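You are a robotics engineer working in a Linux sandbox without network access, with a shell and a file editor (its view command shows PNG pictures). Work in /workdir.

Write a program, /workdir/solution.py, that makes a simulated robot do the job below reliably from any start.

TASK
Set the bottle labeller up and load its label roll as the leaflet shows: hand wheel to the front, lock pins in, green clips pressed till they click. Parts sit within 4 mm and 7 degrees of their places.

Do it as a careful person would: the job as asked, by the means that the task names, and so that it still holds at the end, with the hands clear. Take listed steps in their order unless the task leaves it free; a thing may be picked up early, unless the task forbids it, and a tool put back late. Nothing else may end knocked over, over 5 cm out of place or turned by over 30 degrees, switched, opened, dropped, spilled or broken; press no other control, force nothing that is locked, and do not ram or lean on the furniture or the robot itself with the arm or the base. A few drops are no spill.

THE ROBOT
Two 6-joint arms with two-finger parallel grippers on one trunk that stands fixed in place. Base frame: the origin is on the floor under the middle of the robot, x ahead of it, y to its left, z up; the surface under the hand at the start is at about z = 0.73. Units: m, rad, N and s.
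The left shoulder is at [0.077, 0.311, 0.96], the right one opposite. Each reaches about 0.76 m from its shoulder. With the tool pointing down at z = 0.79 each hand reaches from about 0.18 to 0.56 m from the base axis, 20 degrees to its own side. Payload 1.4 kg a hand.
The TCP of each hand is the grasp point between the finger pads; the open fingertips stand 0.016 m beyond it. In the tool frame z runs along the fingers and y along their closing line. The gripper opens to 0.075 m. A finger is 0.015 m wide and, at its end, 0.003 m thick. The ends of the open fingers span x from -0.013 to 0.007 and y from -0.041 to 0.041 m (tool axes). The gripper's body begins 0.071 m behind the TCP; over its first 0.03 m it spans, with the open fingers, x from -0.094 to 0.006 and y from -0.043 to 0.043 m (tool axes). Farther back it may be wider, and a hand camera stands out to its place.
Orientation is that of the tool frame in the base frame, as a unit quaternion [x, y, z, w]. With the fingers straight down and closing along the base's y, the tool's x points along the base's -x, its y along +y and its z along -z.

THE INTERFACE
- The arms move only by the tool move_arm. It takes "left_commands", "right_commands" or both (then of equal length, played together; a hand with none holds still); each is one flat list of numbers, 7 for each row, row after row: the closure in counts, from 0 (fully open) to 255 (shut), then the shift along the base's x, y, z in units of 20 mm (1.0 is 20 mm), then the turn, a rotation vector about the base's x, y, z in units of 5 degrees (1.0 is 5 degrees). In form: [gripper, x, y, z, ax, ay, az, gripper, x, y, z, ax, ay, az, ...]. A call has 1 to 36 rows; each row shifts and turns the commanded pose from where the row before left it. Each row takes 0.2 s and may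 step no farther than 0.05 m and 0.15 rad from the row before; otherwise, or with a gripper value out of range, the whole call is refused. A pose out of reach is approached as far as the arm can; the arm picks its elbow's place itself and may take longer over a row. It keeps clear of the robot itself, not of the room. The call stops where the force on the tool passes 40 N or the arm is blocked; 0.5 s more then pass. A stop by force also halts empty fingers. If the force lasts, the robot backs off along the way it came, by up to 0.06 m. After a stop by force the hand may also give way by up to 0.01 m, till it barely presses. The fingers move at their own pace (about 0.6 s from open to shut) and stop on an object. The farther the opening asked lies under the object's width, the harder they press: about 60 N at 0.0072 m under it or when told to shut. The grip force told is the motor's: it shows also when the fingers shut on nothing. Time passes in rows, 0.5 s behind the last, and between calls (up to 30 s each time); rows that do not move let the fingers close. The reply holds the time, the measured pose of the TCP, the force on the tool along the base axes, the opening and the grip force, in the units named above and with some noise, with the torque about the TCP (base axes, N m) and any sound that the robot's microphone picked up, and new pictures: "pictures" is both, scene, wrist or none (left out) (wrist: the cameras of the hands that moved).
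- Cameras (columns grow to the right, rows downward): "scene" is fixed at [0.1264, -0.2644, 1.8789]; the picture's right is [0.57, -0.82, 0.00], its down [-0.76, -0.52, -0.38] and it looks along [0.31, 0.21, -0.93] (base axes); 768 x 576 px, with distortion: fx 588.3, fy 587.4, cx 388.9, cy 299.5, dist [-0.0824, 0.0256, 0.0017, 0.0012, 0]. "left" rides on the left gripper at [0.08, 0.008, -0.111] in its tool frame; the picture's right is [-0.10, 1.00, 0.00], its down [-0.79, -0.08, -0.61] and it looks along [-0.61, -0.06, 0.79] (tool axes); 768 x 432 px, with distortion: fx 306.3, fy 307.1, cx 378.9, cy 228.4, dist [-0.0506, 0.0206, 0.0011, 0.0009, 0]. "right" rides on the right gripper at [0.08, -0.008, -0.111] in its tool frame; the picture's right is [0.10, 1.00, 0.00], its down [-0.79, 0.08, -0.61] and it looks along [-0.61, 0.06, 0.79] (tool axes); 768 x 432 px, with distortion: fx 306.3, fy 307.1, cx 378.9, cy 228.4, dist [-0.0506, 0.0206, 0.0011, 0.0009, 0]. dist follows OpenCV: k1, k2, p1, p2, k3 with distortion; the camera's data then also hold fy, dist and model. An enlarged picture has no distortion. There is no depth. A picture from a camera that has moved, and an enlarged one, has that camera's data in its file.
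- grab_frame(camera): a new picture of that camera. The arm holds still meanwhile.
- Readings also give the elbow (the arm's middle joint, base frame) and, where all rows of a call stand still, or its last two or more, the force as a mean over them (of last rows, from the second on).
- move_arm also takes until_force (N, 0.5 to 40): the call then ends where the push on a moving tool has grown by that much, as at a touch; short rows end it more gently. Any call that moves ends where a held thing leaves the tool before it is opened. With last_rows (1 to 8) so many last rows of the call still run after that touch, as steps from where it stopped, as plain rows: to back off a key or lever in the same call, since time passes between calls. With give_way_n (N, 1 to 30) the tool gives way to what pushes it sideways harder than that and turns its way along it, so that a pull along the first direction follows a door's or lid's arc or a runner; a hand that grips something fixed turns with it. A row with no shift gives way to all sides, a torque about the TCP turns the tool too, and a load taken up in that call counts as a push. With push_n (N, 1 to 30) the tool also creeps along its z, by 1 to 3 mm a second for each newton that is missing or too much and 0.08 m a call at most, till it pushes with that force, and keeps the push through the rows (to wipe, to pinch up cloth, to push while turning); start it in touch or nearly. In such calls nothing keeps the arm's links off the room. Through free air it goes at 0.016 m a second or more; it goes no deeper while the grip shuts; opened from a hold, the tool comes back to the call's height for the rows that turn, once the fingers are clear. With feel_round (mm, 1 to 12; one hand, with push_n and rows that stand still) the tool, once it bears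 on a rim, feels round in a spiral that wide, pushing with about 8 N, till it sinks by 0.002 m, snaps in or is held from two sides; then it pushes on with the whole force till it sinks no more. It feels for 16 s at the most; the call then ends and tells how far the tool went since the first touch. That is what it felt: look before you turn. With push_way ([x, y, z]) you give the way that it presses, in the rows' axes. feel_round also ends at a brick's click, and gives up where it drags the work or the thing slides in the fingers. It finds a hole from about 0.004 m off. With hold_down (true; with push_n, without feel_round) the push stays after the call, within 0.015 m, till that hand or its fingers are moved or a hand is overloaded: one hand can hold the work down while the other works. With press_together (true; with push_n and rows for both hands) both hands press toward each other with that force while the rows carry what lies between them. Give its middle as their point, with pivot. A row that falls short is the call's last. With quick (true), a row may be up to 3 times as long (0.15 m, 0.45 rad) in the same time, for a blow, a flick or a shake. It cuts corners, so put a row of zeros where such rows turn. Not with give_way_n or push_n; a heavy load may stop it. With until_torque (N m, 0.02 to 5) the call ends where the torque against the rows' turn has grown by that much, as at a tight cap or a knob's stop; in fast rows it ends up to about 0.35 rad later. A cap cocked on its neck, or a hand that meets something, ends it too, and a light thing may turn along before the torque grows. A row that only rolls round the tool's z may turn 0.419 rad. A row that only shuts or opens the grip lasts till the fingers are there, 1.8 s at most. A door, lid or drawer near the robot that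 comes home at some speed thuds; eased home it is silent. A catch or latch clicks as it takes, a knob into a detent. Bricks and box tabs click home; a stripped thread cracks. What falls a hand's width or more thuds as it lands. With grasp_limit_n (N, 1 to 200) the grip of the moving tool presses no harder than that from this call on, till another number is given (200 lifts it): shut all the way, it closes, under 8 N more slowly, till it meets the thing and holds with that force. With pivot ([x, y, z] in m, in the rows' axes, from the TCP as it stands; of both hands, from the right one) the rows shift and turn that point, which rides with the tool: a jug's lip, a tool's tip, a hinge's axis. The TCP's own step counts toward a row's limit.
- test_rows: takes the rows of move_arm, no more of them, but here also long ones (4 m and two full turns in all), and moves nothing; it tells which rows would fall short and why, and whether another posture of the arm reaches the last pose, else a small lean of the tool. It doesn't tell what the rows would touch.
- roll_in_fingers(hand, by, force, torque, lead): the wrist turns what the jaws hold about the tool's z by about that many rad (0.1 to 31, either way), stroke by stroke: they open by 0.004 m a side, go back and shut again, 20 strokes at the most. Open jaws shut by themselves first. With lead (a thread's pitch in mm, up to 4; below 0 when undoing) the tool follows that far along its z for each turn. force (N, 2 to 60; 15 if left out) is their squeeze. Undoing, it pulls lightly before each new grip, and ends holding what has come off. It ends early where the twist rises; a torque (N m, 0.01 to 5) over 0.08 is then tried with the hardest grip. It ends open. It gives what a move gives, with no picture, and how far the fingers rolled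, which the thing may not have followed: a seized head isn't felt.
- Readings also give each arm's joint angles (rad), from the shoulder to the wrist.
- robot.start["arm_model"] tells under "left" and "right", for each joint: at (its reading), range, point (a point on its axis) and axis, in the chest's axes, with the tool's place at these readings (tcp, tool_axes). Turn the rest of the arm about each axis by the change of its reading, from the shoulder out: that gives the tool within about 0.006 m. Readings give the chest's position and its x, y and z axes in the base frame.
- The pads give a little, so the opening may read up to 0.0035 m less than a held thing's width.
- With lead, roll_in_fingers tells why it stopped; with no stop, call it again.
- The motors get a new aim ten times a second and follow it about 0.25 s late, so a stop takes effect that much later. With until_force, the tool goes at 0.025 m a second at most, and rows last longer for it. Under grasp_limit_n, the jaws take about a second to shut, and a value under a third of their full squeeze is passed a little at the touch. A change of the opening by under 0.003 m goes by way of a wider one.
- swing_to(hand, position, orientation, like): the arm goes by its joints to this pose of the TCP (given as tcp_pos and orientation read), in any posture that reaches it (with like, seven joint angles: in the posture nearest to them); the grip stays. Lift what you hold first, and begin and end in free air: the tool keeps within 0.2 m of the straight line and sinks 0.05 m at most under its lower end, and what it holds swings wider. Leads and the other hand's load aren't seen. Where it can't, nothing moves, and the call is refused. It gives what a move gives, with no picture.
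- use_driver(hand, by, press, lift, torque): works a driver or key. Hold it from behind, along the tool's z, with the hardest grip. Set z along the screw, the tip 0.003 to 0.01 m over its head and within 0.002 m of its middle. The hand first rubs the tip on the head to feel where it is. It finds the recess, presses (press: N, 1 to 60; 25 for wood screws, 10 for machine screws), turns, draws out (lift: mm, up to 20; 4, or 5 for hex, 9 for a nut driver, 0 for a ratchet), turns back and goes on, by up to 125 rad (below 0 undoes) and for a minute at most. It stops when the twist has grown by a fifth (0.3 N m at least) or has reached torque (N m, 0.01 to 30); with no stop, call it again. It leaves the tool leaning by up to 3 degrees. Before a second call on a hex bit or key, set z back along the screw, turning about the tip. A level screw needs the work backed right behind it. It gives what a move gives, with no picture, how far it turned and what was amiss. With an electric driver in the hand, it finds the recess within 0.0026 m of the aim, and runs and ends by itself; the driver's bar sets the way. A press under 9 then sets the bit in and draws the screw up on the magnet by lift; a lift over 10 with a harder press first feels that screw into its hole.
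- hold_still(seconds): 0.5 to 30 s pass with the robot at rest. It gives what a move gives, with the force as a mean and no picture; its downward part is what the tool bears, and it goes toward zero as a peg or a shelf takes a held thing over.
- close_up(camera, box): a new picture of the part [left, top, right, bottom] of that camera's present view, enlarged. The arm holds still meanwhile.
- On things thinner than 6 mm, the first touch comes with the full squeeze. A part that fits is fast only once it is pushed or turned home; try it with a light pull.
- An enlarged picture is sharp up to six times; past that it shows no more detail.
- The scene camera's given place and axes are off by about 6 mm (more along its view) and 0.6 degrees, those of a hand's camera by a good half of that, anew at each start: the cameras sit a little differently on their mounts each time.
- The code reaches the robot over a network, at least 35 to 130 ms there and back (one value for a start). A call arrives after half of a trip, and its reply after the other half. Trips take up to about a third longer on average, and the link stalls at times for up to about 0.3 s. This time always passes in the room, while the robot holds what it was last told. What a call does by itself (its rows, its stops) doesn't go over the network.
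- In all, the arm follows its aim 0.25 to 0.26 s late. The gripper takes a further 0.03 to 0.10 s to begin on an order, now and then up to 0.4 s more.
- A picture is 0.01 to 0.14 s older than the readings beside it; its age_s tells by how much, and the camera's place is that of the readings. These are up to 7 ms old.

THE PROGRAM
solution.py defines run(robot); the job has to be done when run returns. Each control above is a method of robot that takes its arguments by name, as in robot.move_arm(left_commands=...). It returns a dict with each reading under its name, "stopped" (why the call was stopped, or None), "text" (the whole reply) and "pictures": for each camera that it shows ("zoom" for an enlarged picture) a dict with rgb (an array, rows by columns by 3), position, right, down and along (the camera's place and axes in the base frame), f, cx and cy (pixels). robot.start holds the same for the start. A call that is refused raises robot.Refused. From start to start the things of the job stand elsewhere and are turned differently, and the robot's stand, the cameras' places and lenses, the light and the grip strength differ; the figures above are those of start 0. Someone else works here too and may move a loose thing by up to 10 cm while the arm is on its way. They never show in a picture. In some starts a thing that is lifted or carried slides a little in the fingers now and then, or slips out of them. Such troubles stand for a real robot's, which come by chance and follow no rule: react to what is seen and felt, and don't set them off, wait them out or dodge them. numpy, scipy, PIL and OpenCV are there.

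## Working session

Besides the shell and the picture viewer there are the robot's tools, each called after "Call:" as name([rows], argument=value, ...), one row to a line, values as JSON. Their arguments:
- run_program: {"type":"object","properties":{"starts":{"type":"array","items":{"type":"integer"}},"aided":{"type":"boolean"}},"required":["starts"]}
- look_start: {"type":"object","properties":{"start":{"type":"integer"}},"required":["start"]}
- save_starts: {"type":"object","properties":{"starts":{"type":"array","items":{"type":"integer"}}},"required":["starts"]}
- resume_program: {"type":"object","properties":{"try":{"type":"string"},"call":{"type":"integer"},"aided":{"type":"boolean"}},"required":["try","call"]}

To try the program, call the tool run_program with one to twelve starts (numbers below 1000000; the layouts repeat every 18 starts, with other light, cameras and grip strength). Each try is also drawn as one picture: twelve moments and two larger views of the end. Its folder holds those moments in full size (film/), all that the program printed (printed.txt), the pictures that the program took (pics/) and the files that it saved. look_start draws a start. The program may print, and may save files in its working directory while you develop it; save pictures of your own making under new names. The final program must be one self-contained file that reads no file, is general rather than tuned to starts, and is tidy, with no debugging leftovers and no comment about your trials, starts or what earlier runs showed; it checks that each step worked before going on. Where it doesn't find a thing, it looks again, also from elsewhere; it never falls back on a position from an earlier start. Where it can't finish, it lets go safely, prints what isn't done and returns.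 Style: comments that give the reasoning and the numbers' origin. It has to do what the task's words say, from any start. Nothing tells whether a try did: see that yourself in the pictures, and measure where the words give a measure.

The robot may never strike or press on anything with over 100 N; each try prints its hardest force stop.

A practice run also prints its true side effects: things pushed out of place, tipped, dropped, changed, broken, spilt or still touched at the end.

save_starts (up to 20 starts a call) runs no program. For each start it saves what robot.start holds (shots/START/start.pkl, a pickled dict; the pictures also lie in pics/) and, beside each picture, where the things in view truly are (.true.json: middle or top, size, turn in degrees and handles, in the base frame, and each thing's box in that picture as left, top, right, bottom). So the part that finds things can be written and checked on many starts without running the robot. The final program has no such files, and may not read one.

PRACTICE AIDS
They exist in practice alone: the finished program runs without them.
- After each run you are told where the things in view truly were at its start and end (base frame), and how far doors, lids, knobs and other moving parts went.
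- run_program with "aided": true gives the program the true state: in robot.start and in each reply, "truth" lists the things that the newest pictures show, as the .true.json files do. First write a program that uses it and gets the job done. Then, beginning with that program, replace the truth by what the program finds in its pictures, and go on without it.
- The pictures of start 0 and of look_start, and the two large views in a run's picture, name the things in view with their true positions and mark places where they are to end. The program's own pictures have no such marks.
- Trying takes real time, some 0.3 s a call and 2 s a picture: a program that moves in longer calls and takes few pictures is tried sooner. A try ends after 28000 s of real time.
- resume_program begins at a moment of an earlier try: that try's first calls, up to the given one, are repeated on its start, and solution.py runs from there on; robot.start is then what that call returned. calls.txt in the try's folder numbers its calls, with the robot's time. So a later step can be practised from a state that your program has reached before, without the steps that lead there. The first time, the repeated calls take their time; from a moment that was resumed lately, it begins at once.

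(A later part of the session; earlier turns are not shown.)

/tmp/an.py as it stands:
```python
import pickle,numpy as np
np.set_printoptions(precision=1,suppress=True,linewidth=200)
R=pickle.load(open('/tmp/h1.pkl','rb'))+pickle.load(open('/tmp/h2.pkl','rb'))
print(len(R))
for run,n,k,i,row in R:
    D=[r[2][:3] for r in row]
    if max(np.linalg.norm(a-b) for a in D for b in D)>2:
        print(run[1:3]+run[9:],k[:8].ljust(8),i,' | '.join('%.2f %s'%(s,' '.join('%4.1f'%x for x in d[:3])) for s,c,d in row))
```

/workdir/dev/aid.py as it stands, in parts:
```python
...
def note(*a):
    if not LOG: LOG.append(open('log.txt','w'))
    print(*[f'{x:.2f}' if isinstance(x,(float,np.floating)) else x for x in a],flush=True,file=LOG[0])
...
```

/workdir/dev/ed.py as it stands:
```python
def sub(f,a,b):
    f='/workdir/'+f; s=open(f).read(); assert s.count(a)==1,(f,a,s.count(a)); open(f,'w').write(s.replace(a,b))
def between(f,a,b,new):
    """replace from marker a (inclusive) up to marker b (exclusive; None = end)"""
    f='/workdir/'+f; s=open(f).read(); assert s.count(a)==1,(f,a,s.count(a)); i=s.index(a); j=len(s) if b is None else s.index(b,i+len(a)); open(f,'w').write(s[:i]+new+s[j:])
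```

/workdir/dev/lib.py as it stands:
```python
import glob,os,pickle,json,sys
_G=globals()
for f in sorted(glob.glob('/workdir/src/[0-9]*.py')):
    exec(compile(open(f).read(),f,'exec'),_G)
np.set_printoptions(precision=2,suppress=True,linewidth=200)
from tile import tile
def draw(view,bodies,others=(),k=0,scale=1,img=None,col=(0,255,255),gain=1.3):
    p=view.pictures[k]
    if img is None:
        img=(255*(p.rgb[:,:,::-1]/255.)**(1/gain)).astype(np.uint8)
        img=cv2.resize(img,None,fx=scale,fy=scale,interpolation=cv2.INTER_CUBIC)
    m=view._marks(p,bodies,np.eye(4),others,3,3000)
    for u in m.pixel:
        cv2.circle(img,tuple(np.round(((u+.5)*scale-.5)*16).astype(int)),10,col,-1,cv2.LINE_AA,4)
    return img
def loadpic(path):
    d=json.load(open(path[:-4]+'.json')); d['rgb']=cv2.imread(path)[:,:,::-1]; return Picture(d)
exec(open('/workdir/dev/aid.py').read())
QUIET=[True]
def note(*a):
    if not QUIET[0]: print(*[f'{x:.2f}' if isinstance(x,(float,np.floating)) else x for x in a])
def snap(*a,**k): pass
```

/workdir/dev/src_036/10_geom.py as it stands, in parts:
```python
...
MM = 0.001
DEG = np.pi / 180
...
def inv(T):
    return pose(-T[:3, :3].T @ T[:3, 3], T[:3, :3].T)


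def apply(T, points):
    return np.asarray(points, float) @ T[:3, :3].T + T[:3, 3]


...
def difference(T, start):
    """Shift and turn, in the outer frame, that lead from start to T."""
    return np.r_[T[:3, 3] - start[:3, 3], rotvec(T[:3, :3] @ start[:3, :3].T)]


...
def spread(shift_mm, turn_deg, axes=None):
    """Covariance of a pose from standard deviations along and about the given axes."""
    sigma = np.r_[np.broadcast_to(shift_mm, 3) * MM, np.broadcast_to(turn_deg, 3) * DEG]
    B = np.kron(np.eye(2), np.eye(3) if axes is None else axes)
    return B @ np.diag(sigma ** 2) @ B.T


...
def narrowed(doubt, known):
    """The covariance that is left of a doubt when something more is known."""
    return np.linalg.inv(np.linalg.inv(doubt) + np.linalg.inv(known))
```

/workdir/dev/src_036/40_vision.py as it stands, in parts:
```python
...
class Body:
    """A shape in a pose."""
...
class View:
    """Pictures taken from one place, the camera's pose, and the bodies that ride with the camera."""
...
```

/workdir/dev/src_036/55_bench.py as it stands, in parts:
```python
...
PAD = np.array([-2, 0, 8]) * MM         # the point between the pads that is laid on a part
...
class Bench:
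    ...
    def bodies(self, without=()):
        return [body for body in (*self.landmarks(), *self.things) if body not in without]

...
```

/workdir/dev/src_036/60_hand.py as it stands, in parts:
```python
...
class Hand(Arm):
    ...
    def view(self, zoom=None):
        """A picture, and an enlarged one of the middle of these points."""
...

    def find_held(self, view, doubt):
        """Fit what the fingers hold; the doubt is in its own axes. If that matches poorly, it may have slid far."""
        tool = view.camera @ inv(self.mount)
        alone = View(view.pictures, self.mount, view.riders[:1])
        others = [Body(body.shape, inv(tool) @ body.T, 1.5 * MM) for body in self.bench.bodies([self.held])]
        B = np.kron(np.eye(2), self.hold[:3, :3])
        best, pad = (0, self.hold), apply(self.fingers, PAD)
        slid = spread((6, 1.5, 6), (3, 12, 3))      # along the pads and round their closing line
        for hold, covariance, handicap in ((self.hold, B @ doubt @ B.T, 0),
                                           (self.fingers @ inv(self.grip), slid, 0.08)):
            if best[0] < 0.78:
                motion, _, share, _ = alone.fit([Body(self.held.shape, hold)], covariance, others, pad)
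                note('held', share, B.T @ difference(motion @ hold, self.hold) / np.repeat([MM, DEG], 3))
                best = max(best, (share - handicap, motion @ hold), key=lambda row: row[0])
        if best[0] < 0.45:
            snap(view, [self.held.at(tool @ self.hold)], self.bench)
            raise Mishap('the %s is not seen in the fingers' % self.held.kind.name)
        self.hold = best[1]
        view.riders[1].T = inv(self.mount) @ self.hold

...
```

```bash
sleep 120; cat /tmp/h1.txt | tail -3; ls -la /tmp/h1.pkl; pgrep -f th.py; python3 /tmp/an.py | grep -v "^31"
```

```text
035_start115 153 
035_start117 142 
035_start120 125 
-rw-r--r-- 1 agent agent 259927 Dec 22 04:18 /tmp/h1.pkl
972
35112 black ro 0 0.33 11.5 -0.8 11.7 | 0.35 11.5 -0.2 11.6 | 0.09  0.4 -0.0 -1.0 | 0.10 -0.0 -0.1 -0.3
35112 black ro 1 0.27  6.3 -1.4  0.3 | 0.26  5.3  0.1  1.9 | 0.15 -1.2 -0.1  0.7 | 0.14 -0.3 -0.1 -0.2
35112 label ro 0 0.25  5.7 -3.0 -5.0 | 0.21  3.1  0.4 -5.7 | 0.18 -4.1 -0.1  2.6 | 0.15 -0.3 -0.1 -0.2
35112 label ro 1 0.27  1.8 -5.9 -5.1 | 0.26 -5.9 -0.5 -13.1 | 0.15 -1.8 -0.1  1.2 | 0.12 -0.5 -0.1  0.4
35112 spool    1 0.30  1.1 -6.6 -4.8 | 0.30 -2.5  0.0  6.4 | 0.20  0.6 -0.0  0.2 | 0.20  0.3 -0.2  0.2
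35113 side pla 0 0.35 -0.9  6.2  5.6 | 0.38 -1.8  0.6  7.0 | 0.35 -0.6  0.4  1.3 | 0.35 -1.0  0.2  1.1
35113 side pla 1 0.35  2.8 -0.5 -6.8 | 0.35  2.7 -0.4 -6.7 | 0.26  0.2 -0.4  0.6 | 0.23 -0.1 -0.3 -0.4
35113 orange r 0 0.41  2.4 -8.5  1.9 | 0.38  0.2  0.0  3.5 | 0.24  2.6  0.0  0.3 | 0.23  1.1  0.1  0.6
35113 orange r 1 0.23 -1.4  2.3 -2.8 | 0.23 -1.8 -0.3 -1.5 | 0.15  1.8 -0.1 -1.6 | 0.20 -0.7 -0.0  0.1
35113 peel pla 0 0.92 -7.4 -1.8  0.1 | 0.92 -7.1 -1.7 -0.7 | 0.83 -2.2 -0.1 -0.1 | 0.83 -0.2 -0.2 -0.2
35113 peel pla 1 0.87 -7.2 -1.7 -0.7 | 0.87 -6.9 -1.6 -1.4 | 0.81 -2.3 -0.1 -0.2 | 0.81 -0.2 -0.2 -0.2
35113 green cl 0 0.61  4.6 -0.1  3.9 | 0.61  4.6 -0.1  4.0 | 0.34 -1.0 -0.1  0.3 | 0.33 -0.2 -0.1 -0.1
35113 green cl 1 0.24  2.4 -0.0  5.9 | 0.23  2.4 -0.1  5.9 | 0.13 -1.5 -0.2  1.1 | 0.12 -0.2 -0.2  0.5
35113 green cl 0 0.93 -2.8 -1.0  1.5 | 0.90  1.1  0.1 -0.7 | 0.90  1.1  0.1 -0.7 | 0.90  0.3  0.0 -0.2
35113 guide di 0 0.17 -4.0 -1.1 -4.2 | 0.21 -5.4 -0.2 -2.4 | 0.11  1.7 -0.2 -0.3 | 0.10  0.8 -0.1  0.1
35113 guide di 1 0.25 -3.1  5.6 -11.2 | 0.16 -3.9 -0.1 -10.5 | 0.08  3.2 -0.1  0.5 | 0.06  1.2 -0.1  1.1
35114 side pla 0 0.88  0.8 -0.2 -5.0 | 0.88  0.8 -0.2 -5.0 | 0.60 -0.2 -0.0 -2.3 | 0.60 -0.3 -0.0 -2.2
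35114 side pla 1 0.88  0.9 -0.2 -5.2 | 0.88  0.9 -0.2 -5.2 | 0.46  0.7 -0.1 -1.3 | 0.47  0.7 -0.1 -1.3
35114 peel pla 0 0.49 -0.8 14.0  1.4 | 0.28  3.3  1.8  4.8 | 0.00 -0.1  0.0 -0.1 | 0.00 -0.0  0.0 -0.0
35114 peel pla 1 0.61 -1.0 13.7  1.6 | 0.27  1.8  1.5  3.6 | 0.01 -0.0  0.0  0.0 | 0.01 -0.0  0.0 -0.0
35114 peel pla 0 0.93  1.6 -0.1 -3.4 | 0.91 -0.3 -0.3 -3.5 | 0.90 -0.4 -0.1 -3.4 | 0.89 -0.1 -0.1 -0.4
35114 peel pla 1 0.94  2.4  0.0 -9.1 | 0.92  0.1 -0.0 -4.2 | 0.92  0.8 -0.0 -4.2 | 0.78  0.4 -0.2 -0.3
35114 green cl 1 0.55  2.7 -2.5 -2.8 | 0.55  3.0 -0.1 -3.0 | 0.36  0.5 -0.0  0.2 | 0.36  0.2 -0.0  0.3
35114 green cl 1 0.91  5.8  1.7 -2.3 | 0.96  1.0  0.0 -0.4 | 0.97  0.9  0.0 -0.4 | 0.97  0.5  0.0 -0.3
35114 lock pin 0 0.49 -9.7  1.7 -7.2 | 0.46 -9.0  0.9 -7.7 | 0.16  0.0  0.8 -1.4 | 0.16 -0.2  0.8  0.1
35114 lock pin 1 0.38  0.5  2.1  1.7 | 0.36  1.2  2.4  0.3 | 0.30  0.1 -0.4  0.5 | 0.29  0.3 -0.4  0.3
35114 lock pin 1 0.95 -1.3  0.1  1.3 | 0.94 -1.1  0.0  1.1 | 0.87  1.4 -0.1 -1.0 | 0.92 -0.5  0.0  0.8
35115 side pla 1 0.65 -1.9 -0.0 -0.9 | 0.67 -2.2 -0.1 -0.6 | 0.80  0.0 -0.0 -0.1 | 0.80  0.0 -0.0 -0.1
35115 orange r 0 0.77  0.2 -0.3 -3.1 | 0.76  0.2 -0.2 -3.2 | 0.40  2.3 -0.3 -2.1 | 0.36  0.9 -0.4 -1.0
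35115 orange r 1 0.76 -0.2 -0.2 -3.0 | 0.76 -0.2 -0.1 -3.0 | 0.41  1.5 -0.4 -2.1 | 0.41  0.8 -0.5 -1.2
35115 label ro 0 0.29 -11.6 -5.9 -1.1 | 0.15 -5.2  0.2 -6.9 | 0.12  0.6 -0.1  0.1 | 0.11  0.2  0.0 -0.2
35115 label ro 1 0.20 -1.4  3.4  3.5 | 0.19 -10.4  0.1 -2.9 | 0.14  1.4 -0.1 -0.3 | 0.12  0.3  0.0  0.0
35116 side pla 0 0.61  2.8  5.2  8.7 | 0.58  5.2  2.8  8.8 | 0.35 -0.6  0.4  2.0 | 0.34  0.0  0.1  1.3
35116 side pla 1 0.35 -5.5  8.3 -3.1 | 0.35  5.0 -1.6 -18.0 | 0.14 -1.9 -0.8  1.8 | 0.13 -0.5 -0.7  0.6
35116 green cl 0 0.58 -0.1  0.6 -3.6 | 0.58 -0.5  0.4 -3.3 | 0.34 -0.5  0.5 -1.3 | 0.34 -0.6  0.5 -1.1
35116 green cl 1 0.57 -5.6 -7.3 -3.9 | 0.54 -4.9 -0.0 -4.1 | 0.44 -2.0 -0.1  1.1 | 0.42 -0.6 -0.1  0.4
35116 spool    0 0.23  6.7  3.2  6.5 | 0.23  6.7 -0.2  6.5 | 0.13  1.3 -0.0 -0.4 | 0.12  0.3 -0.0  0.1
35116 spool    1 0.27 -1.7 -7.8 -5.0 | 0.27 -0.8  0.2 -5.6 | 0.09 -1.8  0.1  0.2 | 0.09 -0.4  0.1 -0.5
35116 guide di 0 0.22  0.0 -2.4  1.6 | 0.23 -3.4 -0.2  3.1 | 0.20  0.4 -0.0  1.3 | 0.19  0.3  0.0  1.1
35116 guide di 1 0.18  3.0 -7.8 -2.7 | 0.14  3.5 -0.0 -2.5 | 0.12  0.6 -0.1 -0.4 | 0.12  0.3 -0.0 -0.1
35117 guide di 0 0.19  0.6 -4.1 -6.4 | 0.17 -3.3 -0.1 -4.5 | 0.08  1.3 -0.5 -0.9 | 0.06  0.3 -0.4  0.5
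35117 guide di 1 0.14 -0.5 -2.5 -10.2 | 0.22  2.0 -0.3 -14.0 | 0.13 -2.3  0.0  1.3 | 0.13 -0.5  0.1  0.9
35117 lock pin 0 0.24 -15.3  1.8 -6.0 | 0.26 -11.4 -2.2 -10.5 | 0.12 -0.0 -0.8  0.1 | 0.11  0.1 -0.7  0.1
35117 lock pin 1 0.34 -1.3  2.0 -3.2 | 0.41 -1.8  2.2 -2.9 | 0.29 -0.3 -0.5  1.1 | 0.28  0.1 -0.5  0.5
35118 peel pla 0 0.94 -2.3 -0.3  5.5 | 0.94 -3.4 -0.1  2.6 | 0.90 -0.6 -0.1  1.5 | 0.90 -0.0 -0.1  0.1
35118 green cl 0 0.59  4.0  4.8  3.2 | 0.64 11.7  0.3  7.8 | 0.38 -0.4 -0.0  0.2 | 0.37  0.1 -0.0 -0.2
35118 green cl 1 0.47  7.3  0.0  7.6 | 0.46  7.3 -0.0  7.6 | 0.17 -1.7  0.0 -0.4 | 0.16 -0.5  0.0 -0.8
35118 label ro 0 0.36 -0.9 -3.9 -7.9 | 0.34 -6.5  0.6 -3.9 | 0.13 -3.3  0.0  1.3 | 0.08 -0.3 -0.1  0.0
35118 label ro 1 0.18  3.8  3.3  2.5 | 0.18  0.3 -0.0  2.9 | 0.15  0.3 -0.1  1.2 | 0.15  0.6 -0.0  1.0
35119 spool    0 0.40  5.1 -10.7  3.7 | 0.22  1.0 -0.1  7.7 | 0.17 -0.1 -0.1  1.3 | 0.16  0.1 -0.2  0.8
35119 spool    1 0.40  2.5  1.7  2.7 | 0.37  3.6 -0.2  1.4 | 0.40 -0.6  0.1  1.5 | 0.38  0.0  0.2  0.9
35119 guide di 0 0.21  0.7 -6.6  6.5 | 0.20  2.1  0.0  5.7 | 0.15  1.9 -0.0 -0.6 | 0.13  0.5 -0.1  0.4
35119 guide di 1 0.20 -9.2  5.7 -1.3 | 0.18 -3.5 -0.1 -8.8 | 0.08  1.5  0.1 -1.3 | 0.09 -0.2  0.1 -0.7
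35120 guide di 0 0.20 -11.0  1.3 -4.7 | 0.16 -8.1  0.3 -5.2 | 0.04 -0.9 -0.1  0.8 | 0.04  0.1 -0.0  0.5
35120 guide di 1 0.13  2.0  3.9 -4.4 | 0.23 -12.0 -0.1 -4.6 | 0.11  4.0  0.0 -1.5 | 0.09  0.5  0.1  0.0
35120 lock pin 1 0.35 -13.3  3.6 -9.2 | 0.30 -12.9  0.2 -9.8 | 0.09  2.0 -0.3 -0.1 | 0.07  0.7 -0.4  0.3
35121 black ro 0 0.31  8.3  0.0 12.5 | 0.25  5.7 -0.1 12.6 | 0.14 -0.4 -0.0  1.4 | 0.13  0.4 -0.1  0.7
35121 black ro 1 0.33  6.4 -4.9 10.7 | 0.32 -1.7 -0.2 15.1 | 0.15 -0.9  0.1  0.3 | 0.16 -0.1  0.1  0.0
35121 green cl 1 0.96  2.7 -0.4 -1.6 | 0.98  0.2  0.0 -0.0 | 0.99  0.1  0.0  0.0 | 0.98  0.1  0.0  0.0
35121 green cl 1 0.37  4.0 -5.8  3.5 | 0.36  3.6  0.1  3.9 | 0.17  0.0  0.1 -0.5 | 0.14 -0.2  0.1 -0.4
35121 label ro 0 0.30  4.3  5.2 -6.3 | 0.15 -2.2 -0.1  7.5 | 0.07 -0.1 -0.1  0.8 | 0.07  0.2  0.0  0.5
35121 label ro 1 0.25  2.7 11.7  3.9 | 0.15  8.6 -0.1  0.7 | 0.11  1.3  0.4  0.6 | 0.08  0.4 -0.2  0.8
35121 label ro 0 0.26  2.8  5.9 -3.3 | 0.11 -0.2  0.1  9.7 | 0.02 -2.0 -0.1  0.8 | 0.01  0.1 -0.0 -0.0
35121 label ro 1 0.23  2.3  6.0 -3.6 | 0.13 -0.3  0.2 10.2 | 0.05 -1.9 -0.2 -0.1 | 0.04 -0.1  0.0 -0.5
35121 spool    1 0.22 -2.1 -3.9 -3.1 | 0.18  1.8 -0.2 -3.0 | 0.12  1.0 -0.0 -0.7 | 0.11  0.2  0.0 -0.1
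35122 side pla 1 0.34 -3.7 -6.1 -1.2 | 0.34 -1.2  0.3 -3.0 | 0.32  2.6  0.9 -0.9 | 0.29  1.0 -0.0  0.5
35122 orange r 0 0.48 -10.8 14.3 10.3 | 0.23  4.7 -0.7  3.2 | 0.09  1.8 -0.1  0.0 | 0.09  0.8 -0.1  0.3
35122 orange r 1 0.38  6.0  6.0  2.1 | 0.25  1.2 -0.7 -6.3 | 0.11  1.4  0.1  0.4 | 0.11  1.1  0.1  0.3
35122 green cl 1 0.41  5.1  0.1 11.5 | 0.41  5.0 -0.3 11.6 | 0.33  0.0  0.4  0.0 | 0.30 -0.1  0.3  0.2
35122 green cl 1 0.98  0.9  0.1 -0.5 | 0.96  4.2 -0.4 -1.9 | 0.97  0.9  0.0 -0.5 | 0.98  0.6  0.0 -0.3
35122 spool    0 0.36 -4.3  5.3 -1.7 | 0.24 -4.2  0.3 -1.8 | 0.17 -1.7  0.2  1.7 | 0.14 -1.0  0.0  0.6
35122 spool    1 0.30 -3.8  8.1 -7.4 | 0.19 -3.0  0.1 -7.6 | 0.19  3.3  0.0 -3.1 | 0.18  0.2  0.0 -0.5
35122 guide di 0 0.29 -6.7  8.5  3.7 | 0.19 -2.8 -0.0  1.7 | 0.16 -0.8  0.0  0.5 | 0.16 -0.4 -0.0  0.3
35122 guide di 1 0.17 -3.1 -1.8 -9.2 | 0.17 -0.7 -0.3 -10.0 | 0.13 -4.6  0.4  1.1 | 0.07 -0.1  0.1 -0.3
35123 peel pla 0 0.51  5.2 15.9  7.0 | 0.34  3.0  1.7  4.4 | 0.05 -2.3 -0.6 -0.9 | 0.03 -0.0 -0.0 -0.1
35123 peel pla 1 0.90  2.7 -7.5 -2.1 | 0.47 -2.6  0.1  0.6 | 0.40  1.5 -1.0 -1.8 | 0.41  0.3 -1.0 -0.0
35123 green cl 0 0.22  5.1 -0.2 10.9 | 0.24  4.6  0.5 11.7 | 0.12 -1.4  0.1  0.8 | 0.13  0.0  0.0  0.3
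35123 green cl 1 0.23  5.3  0.0 12.3 | 0.14 -8.0 -1.3 -4.7 | 0.13 -2.5 -0.1  1.2 | 0.11 -0.5  0.0  0.2
35123 guide di 1 0.12 -1.9 -2.5 -7.3 | 0.11 -4.7 -0.1 -6.2 | 0.02 -0.1 -0.0  0.6 | 0.01 -0.0 -0.0  0.2
35123 lock pin 0 0.10  3.6 -0.3 10.5 | 0.36 -16.5  1.6 -12.0 | 0.06  1.8  0.4  1.0 | 0.02  0.1  0.1  0.2
35123 lock pin 1 0.37 -4.4 -1.2 -5.5 | 0.39 -2.0 -1.8 -5.9 | 0.35 -0.7  0.7  2.3 | 0.31  0.2  0.7  0.3
36125 green cl 0 0.93  4.8 -0.6 -2.5 | 0.94  0.7  0.1 -0.3 | 0.94  0.7  0.1 -0.3 | 0.93  0.4  0.0 -0.1
36125 green cl 1 0.93  3.6 -0.4 -1.9 | 0.93  1.2 -0.0 -0.6 | 0.94  0.2  0.1 -0.0 | 0.94  0.0  0.1  0.1
36126 green cl 0 0.97  5.4 -1.0 -2.5 | 0.97  0.9 -0.0 -0.5 | 0.97  0.8 -0.0 -0.4 | 0.97  0.4 -0.0 -0.2
36126 green cl 1 0.93  5.2  1.6 -2.4 | 0.97  0.4  0.0 -0.2 | 0.97  0.4  0.0 -0.2 | 0.97  0.3  0.0 -0.2
36126 green cl 0 0.94 -0.1 -1.8  0.0 | 0.90  1.9  0.3 -0.9 | 0.90  1.8  0.3 -0.8 | 0.90  0.7  0.2 -0.3
36126 green cl 1 0.95  1.8 -2.2 -0.8 | 0.90  0.8  0.2 -0.4 | 0.89  0.8  0.1 -0.4 | 0.90  0.4  0.1 -0.2
36129 green cl 0 0.89  3.5  1.6 -1.9 | 0.95 -0.1  0.1  0.1 | 0.96 -0.4  0.0  0.2 | 0.95 -0.1  0.0  0.1
36129 green cl 1 0.91  3.1  1.4 -1.7 | 0.96 -0.5  0.0  0.3 | 0.95 -0.6  0.0  0.4 | 0.96 -0.4  0.0  0.2
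36129 lock pin 0 0.91  1.1 -0.1 -0.8 | 0.91  1.1 -0.1 -0.8 | 0.90 -1.0 -0.0  0.5 | 0.90 -0.4 -0.0  0.4
36129 lock pin 1 0.94  0.6 -0.1 -0.7 | 0.95  0.6 -0.1 -0.7 | 0.89 -1.0 -0.0  0.6 | 0.91 -0.4 -0.0  0.4
36131 green cl 1 0.94  3.5  1.2 -1.8 | 0.96  0.3  0.0 -0.1 | 0.96  0.3  0.0 -0.1 | 0.96  0.1 -0.0 -0.0
36131 guide di 0 0.99  0.1 -0.1 -4.2 | 0.99  0.1 -0.1 -4.2 | 0.64 -1.0  0.1  0.3 | 0.60 -2.4 -0.2  0.4
36131 guide di 1 0.98  0.2 -0.1 -4.2 | 0.98  0.2 -0.1 -4.2 | 0.61  2.0  0.3 -1.7 | 0.62 -2.5 -0.0 -0.6
36131 lock pin 0 0.93  3.2 -0.2 -1.5 | 0.92  3.2 -0.1 -1.5 | 0.94 -0.2 -0.0  0.2 | 0.94  0.2 -0.0  0.0
36131 lock pin 1 0.96  2.7 -0.1 -1.3 | 0.96  2.9 -0.1 -1.4 | 0.95 -0.5  0.0  0.3 | 0.95  0.0  0.0  0.1
36135 side pla 0 0.88  0.4 -0.1 -6.7 | 0.88  0.4 -0.1 -6.7 | 0.43  0.0 -0.0 -0.4 | 0.43 -0.0 -0.0 -0.4
36135 side pla 1 0.91  0.4 -0.0 -6.8 | 0.91  0.4 -0.0 -6.8 | 0.41  0.4 -0.1 -0.2 | 0.41  0.4 -0.1 -0.2
```

```bash
cd /workdir; cat > /tmp/e3.py <<'E'
from ed import *
H='src/60_hand.py'
between(H,'    def find_held(self','        if best[0] < 0.45:','''    def find_held(self, view, doubt):
        """Fit what the fingers hold; the doubt is in its own axes. Long edges match in more than one pose, so the
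        part is taken to lie as before unless it matches clearly better: a slide costs a third of the matches."""
        tool = view.camera @ inv(self.mount)
        alone = View(view.pictures, self.mount, view.riders[:1])
        others = [Body(body.shape, inv(tool) @ body.T, 1.5 * MM) for body in self.bench.bodies([self.held])]
        B = np.kron(np.eye(2), self.hold[:3, :3])
        near = B @ narrowed(doubt, spread((50, 0.4, 50), 50)) @ B.T         # the pads keep it centred
        far = spread((6, 1.5, 6), (3, 12, 3))       # along the pads and round their closing line
        best = 0, self.hold
        for fit, hold, covariance, handicap, enough in ((alone.refine, self.hold, near, 0, 1),
                                                        (alone.fit, self.hold, near, 0.05, 0.95),
                                                        (alone.fit, self.fingers @ inv(self.grip), far, 0.1, 0.75)):
            if best[0] < enough:
                motion, _, share, _ = fit([Body(self.held.shape, hold)], covariance, others, apply(self.fingers, PAD))
                note('held', handicap, share, B.T @ difference(motion @ hold, self.hold) / np.repeat([MM, DEG], 3))
                best = max(best, (share - handicap, motion @ hold), key=lambda row: row[0])
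''')
sub(H,'if best[0] < 0.45:','if best[0] < 0.42:')
E
PYTHONPATH=dev python3 /tmp/e3.py; awk '/checkpoint p_rear_clip/{p=1} /checkpoint t_front_clip/{p=0} p' runs/036_start132/log.txt | grep -v "^fingers\|^bearings\|truth-est" | cut -c1-140 | head -40; grep -n "sight green" runs/036_start132/log.txt | head; awk '/checkpoint p_label/{p=1} /checkpoint t_spool/{p=0} p' runs/036_start132/log.txt | grep -v "^fingers\|truth-est" | cut -c1-140 | head -60
```

```text
== checkpoint p_rear_clip call 369 t 543.00 cpu 179 03:44:34
route front clip inf None front clip
MISHAP front clip the green clip lies so that no hand can take it
== checkpoint m_front_clip call 369 t 543.00 cpu 224 03:45:48
ways [89, -35, -52, 0]
sight green clip 0.89 seen 0.78 tint 0.99 0.04 [ 561.1 -169.8  744.6] [ 2.7  1.9 -0.5  0.6  2.  -0.3]
FOUND green clip [ 560.6 -170.2  745. ] TRUE
route front clip 0.60 right front clip
plan 0.60 30.00
ways [130, -94, -2, 26]
sight green clip 0.95 seen 0.78 tint 1.00 0.02 [ 559.  -170.8  745.2] [-1.5 -0.7  0.2  0.2 -0.3 -0.1]
  snap 53
plan 0.87 30.00
ways [139, 1, 101, 32]
sight green clip 0.95 seen 0.78 tint 0.99 0.00 [ 559.1 -170.8  744.9] [ 0.2  0.  -0.3  0.1 -0.   0.7]
  snap 54
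close in [ 1.1  0.3 -0.9 -0.1 -0.1 -0.1]
close in [ 0.8  0.3 -0.2  0.1 -0.5 -0.2]
gap 63.00 58.70
held 0.97 [-0.7 -0.   0.4 -0.6 -2.2 -0.9]
  snap 55
25:sight green clip 0.91 seen 1.00 tint 0.99 0.03 [ 501.3 -173.6  746.3] [ 1.   1.5 -0.6  2.6  5.   1.4]
28:sight green clip 0.82 seen 0.76 tint 0.99 0.04 [ 548.3 -169.5  753.3] [-2.4  1.   2.1 -5.1 -0.6  1.5]
46:sight green clip 0.92 seen 0.79 tint 0.99 0.00 [ 500.  -173.5  744.9] [-2.5 -0.4 -1.5 -0.3  0.7 -0.2]
48:sight green clip 0.72 seen 0.81 tint 1.00 0.02 [ 548.2 -167.7  753. ] [-0.7  1.6 -0.6 -0.2 -1.1  1.2]
110:sight green clip 0.45 seen 0.99 tint 0.99 0.00 [ 549.7 -169.1  753.2] [ 1.8 -0.3 -0.5 -2.   1.7  3.8]
112:sight green clip 0.92 seen 0.76 tint 0.98 0.01 [ 559.3 -170.1  744. ] [ 1.7  1.7 -1.3 -0.5 -0.6 -0.6]
325:sight green clip 0.98 seen 0.78 tint 0.99 0.02 [ 501.1 -173.1  744.6] [-0.2  0.6 -0.7  0.5  0.6  0.5]
328:sight green clip 0.83 seen 1.00 tint 0.97 0.01 [ 556.8 -170.3  746.3] [ -2.5   0.3   0.9 -10.9 179.6   1.1]
333:sight green clip 0.99 seen 0.77 tint 0.98 0.03 [ 501.1 -173.1  744.7] [ 0.7  0.1 -0.3  0.1 -0.5 -0.1]
368:sight green clip 0.97 seen 0.84 tint 0.90 0.03 [528.6 -24.5 797.5] [ 0.4 -0.1  1.   0.4 -2.   0.8]
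== checkpoint p_label_roll call 531 t 786.30 cpu 265 03:51:21
route spool 2.27 left spool
plan 2.27 25.00
bearings 0.97 354 [ 1.6 -0.3  2.8  0.2  0.1  0.1]
ways [268]
sight spool 0.94 seen 1.00 tint 0.99 0.00 [645.9 358.  749.7] [ 1.9 -1.2 -2.5 -2.4  2.4 -4.3]
  snap 82
plan 2.31 25.00
bearings 1.00 304 [-0.2 -0.5  0.4 -0.2  0.   0.1]
ways [273]
sight spool 0.93 seen 1.00 tint 0.90 0.00 [644.7 355.9 751.3] [-1.1 -2.   1.5 -0.5  0.5 -0.3]
  snap 83
close in [ 0.4  0.1  1.6 -0.  -0.2  0.1]
close in [ 2.4  0.9  3.7  0.  -0.6  0.1]
close in [ 8.6  1.4  9.9 -0.2 -1.8 -0.1]
MISHAP spool the fingers did not get round the spool
== checkpoint m_spool call 555 t 820.10 cpu 271 03:52:03
route spool 2.43 left spool
plan 2.43 25.00
bearings 1.00 314 [-0.6  1.7  0.7 -0.1 -0.1 -0. ]
ways [268]
sight spool 0.94 seen 1.00 tint 0.98 0.00 [652.8 350.9 750.8] [ 8.  -5.1 -0.4  0.5 -0.5 -1. ]
  snap 84
plan 2.28 25.00
bearings 0.98 297 [-0.2  0.3 -0.4 -0.1  0.1  0.1]
ways [277]
sight spool 0.94 seen 1.00 tint 0.81 0.01 [652.3 349.8 751.4] [-0.5 -1.1  0.5 -0.5  0.5 -0.2]
  snap 85
close in [-0.1  0.4  0.1 -0.3  0.1  0. ]
close in [ 0.5  0.2 -0.3  0.1 -0.2 -0.4]
gap 31.10 58.40
held 0.98 [-1.1 -0.1  0.1 -0.   0.2  0.6]
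  snap 86
```

```bash
cd /workdir; grep -n "FOUND spool" runs/036_start135/log.txt; awk '/checkpoint p_label/{p=1} /checkpoint t_spool/{p=0} p' runs/036_start135/log.txt | grep -v "^fingers\|truth-est\|^ways" | cut -c1-140 | head -70
```

```text
12:FOUND spool [667.8 426.3 753.7] TRUE
579:FOUND spool [704.4 371.9 750.6] FALSE? 75
588:FOUND spool [702.8 374.6 751.1] FALSE? 72
== checkpoint p_label_roll call 604 t 863.90 cpu 219 03:53:01
route spool 2.56 left spool
plan 2.56 45.00
bearings 0.87 288 [ 1.2  4.2 -2.8 -2.1 -2.1 -1. ]
sight spool 0.13 seen 0.82 tint 0.05 0.61 [677.9 410.7 753.8] [ 10.1 -15.6   0.1   0.7  -3.3   3.1]
  snap 82
sight spool 0.97 seen 1.00 tint 0.98 0.00 [704.4 371.9 750.6] [-0.3  0.4  0.1 -0.3  0.3  0.4]
FOUND spool [704.4 371.9 750.6] FALSE? 75
MISHAP spool the spool is not where it was
== checkpoint m_spool call 609 t 873.60 cpu 227 03:53:25
route spool inf None spool
MISHAP spool the spool lies so that no hand can take it
== checkpoint m_spool call 610 t 880.10 cpu 265 03:54:45
bearings 0.79 727 [ 2.3 -1.  -0.4  0.1 -0.  -0.2]
sight spool 0.84 seen 0.97 tint 0.95 0.00 [705.  374.5 750. ] [ 6.4 -0.3 -1.5 -0.   0.1 -1. ]
FOUND spool [702.8 374.6 751.1] FALSE? 72
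route spool 7.73 left spool
plan 7.73 40.00
bearings 0.93 291 [ 4.7 -6.8  2.9  1.4  1.5  1. ]
sight spool 0.94 seen 1.00 tint 0.73 0.01 [703.7 376.7 750.4] [ 0.9  2.  -0.8 -2.4  2.7 -4.6]
  snap 83
plan 15.07 35.00
bearings 0.99 196 [1.6 2.7 2.2 0.3 0.6 0.5]
sight spool 0.96 seen 1.00 tint 0.68 0.00 [704.3 377.8 750. ] [ 0.7  1.1 -0.4 -0.3  0.4 -0.5]
  snap 84
close in [ 0.9  0.4 -0.7 -0.1 -0.7 -0.1]
close in [ 0.1 -0.5  0.8  0.1 -0.3  0. ]
gap 31.40 56.80
held 0.95 [-0.2 -0.3 -0.2  0.  -0.3  0.7]
  snap 85
```

```bash
cd /workdir; ls; ls src dev; wc -l src/*; python3 dev/strip.py /tmp/final.py; wc -l /tmp/final.py
```

```text
__pycache__
build.sh
dev
mont.py
pics
rect.py
runs
shots
solution.py
src
start0
dev:
P.json
aid.py
ba.py
cal.pkl
cal.py
drop.py
dstat.py
e1.py
e2.py
e3.py
e4.py
e5.py
e6.py
e7.py
ed.py
full.py
kin0.py
lib.py
m1.py
m2.py
m3.py
m4.py
mktruth.py
mot0.py
pm.py
r.sh
res.py
show.sh
src_036
src_ctx2
src_ctx6
src_ctx7
stat.py
strip.py
t1.py
t10.py
t11.py
t12.py
t13.py
t2.py
t20.py
t21.py
t22.py
t3.py
t4.py
t5.py
t6.py
t7.py
t8.py
t9.py
th.py
tile.py
truth.json
wv.pkl

src:
10_geom.py
20_shape.py
30_parts.py
40_vision.py
50_arm.py
55_bench.py
60_hand.py
70_plan.py
80_work.py
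90_job.py
   123 src/10_geom.py
   144 src/20_shape.py
   205 src/30_parts.py
   304 src/40_vision.py
   206 src/50_arm.py
   217 src/55_bench.py
   221 src/60_hand.py
   222 src/70_plan.py
   313 src/80_work.py
   223 src/90_job.py
  2178 total
undefined set()
2145 lines
2145 /tmp/final.py
```

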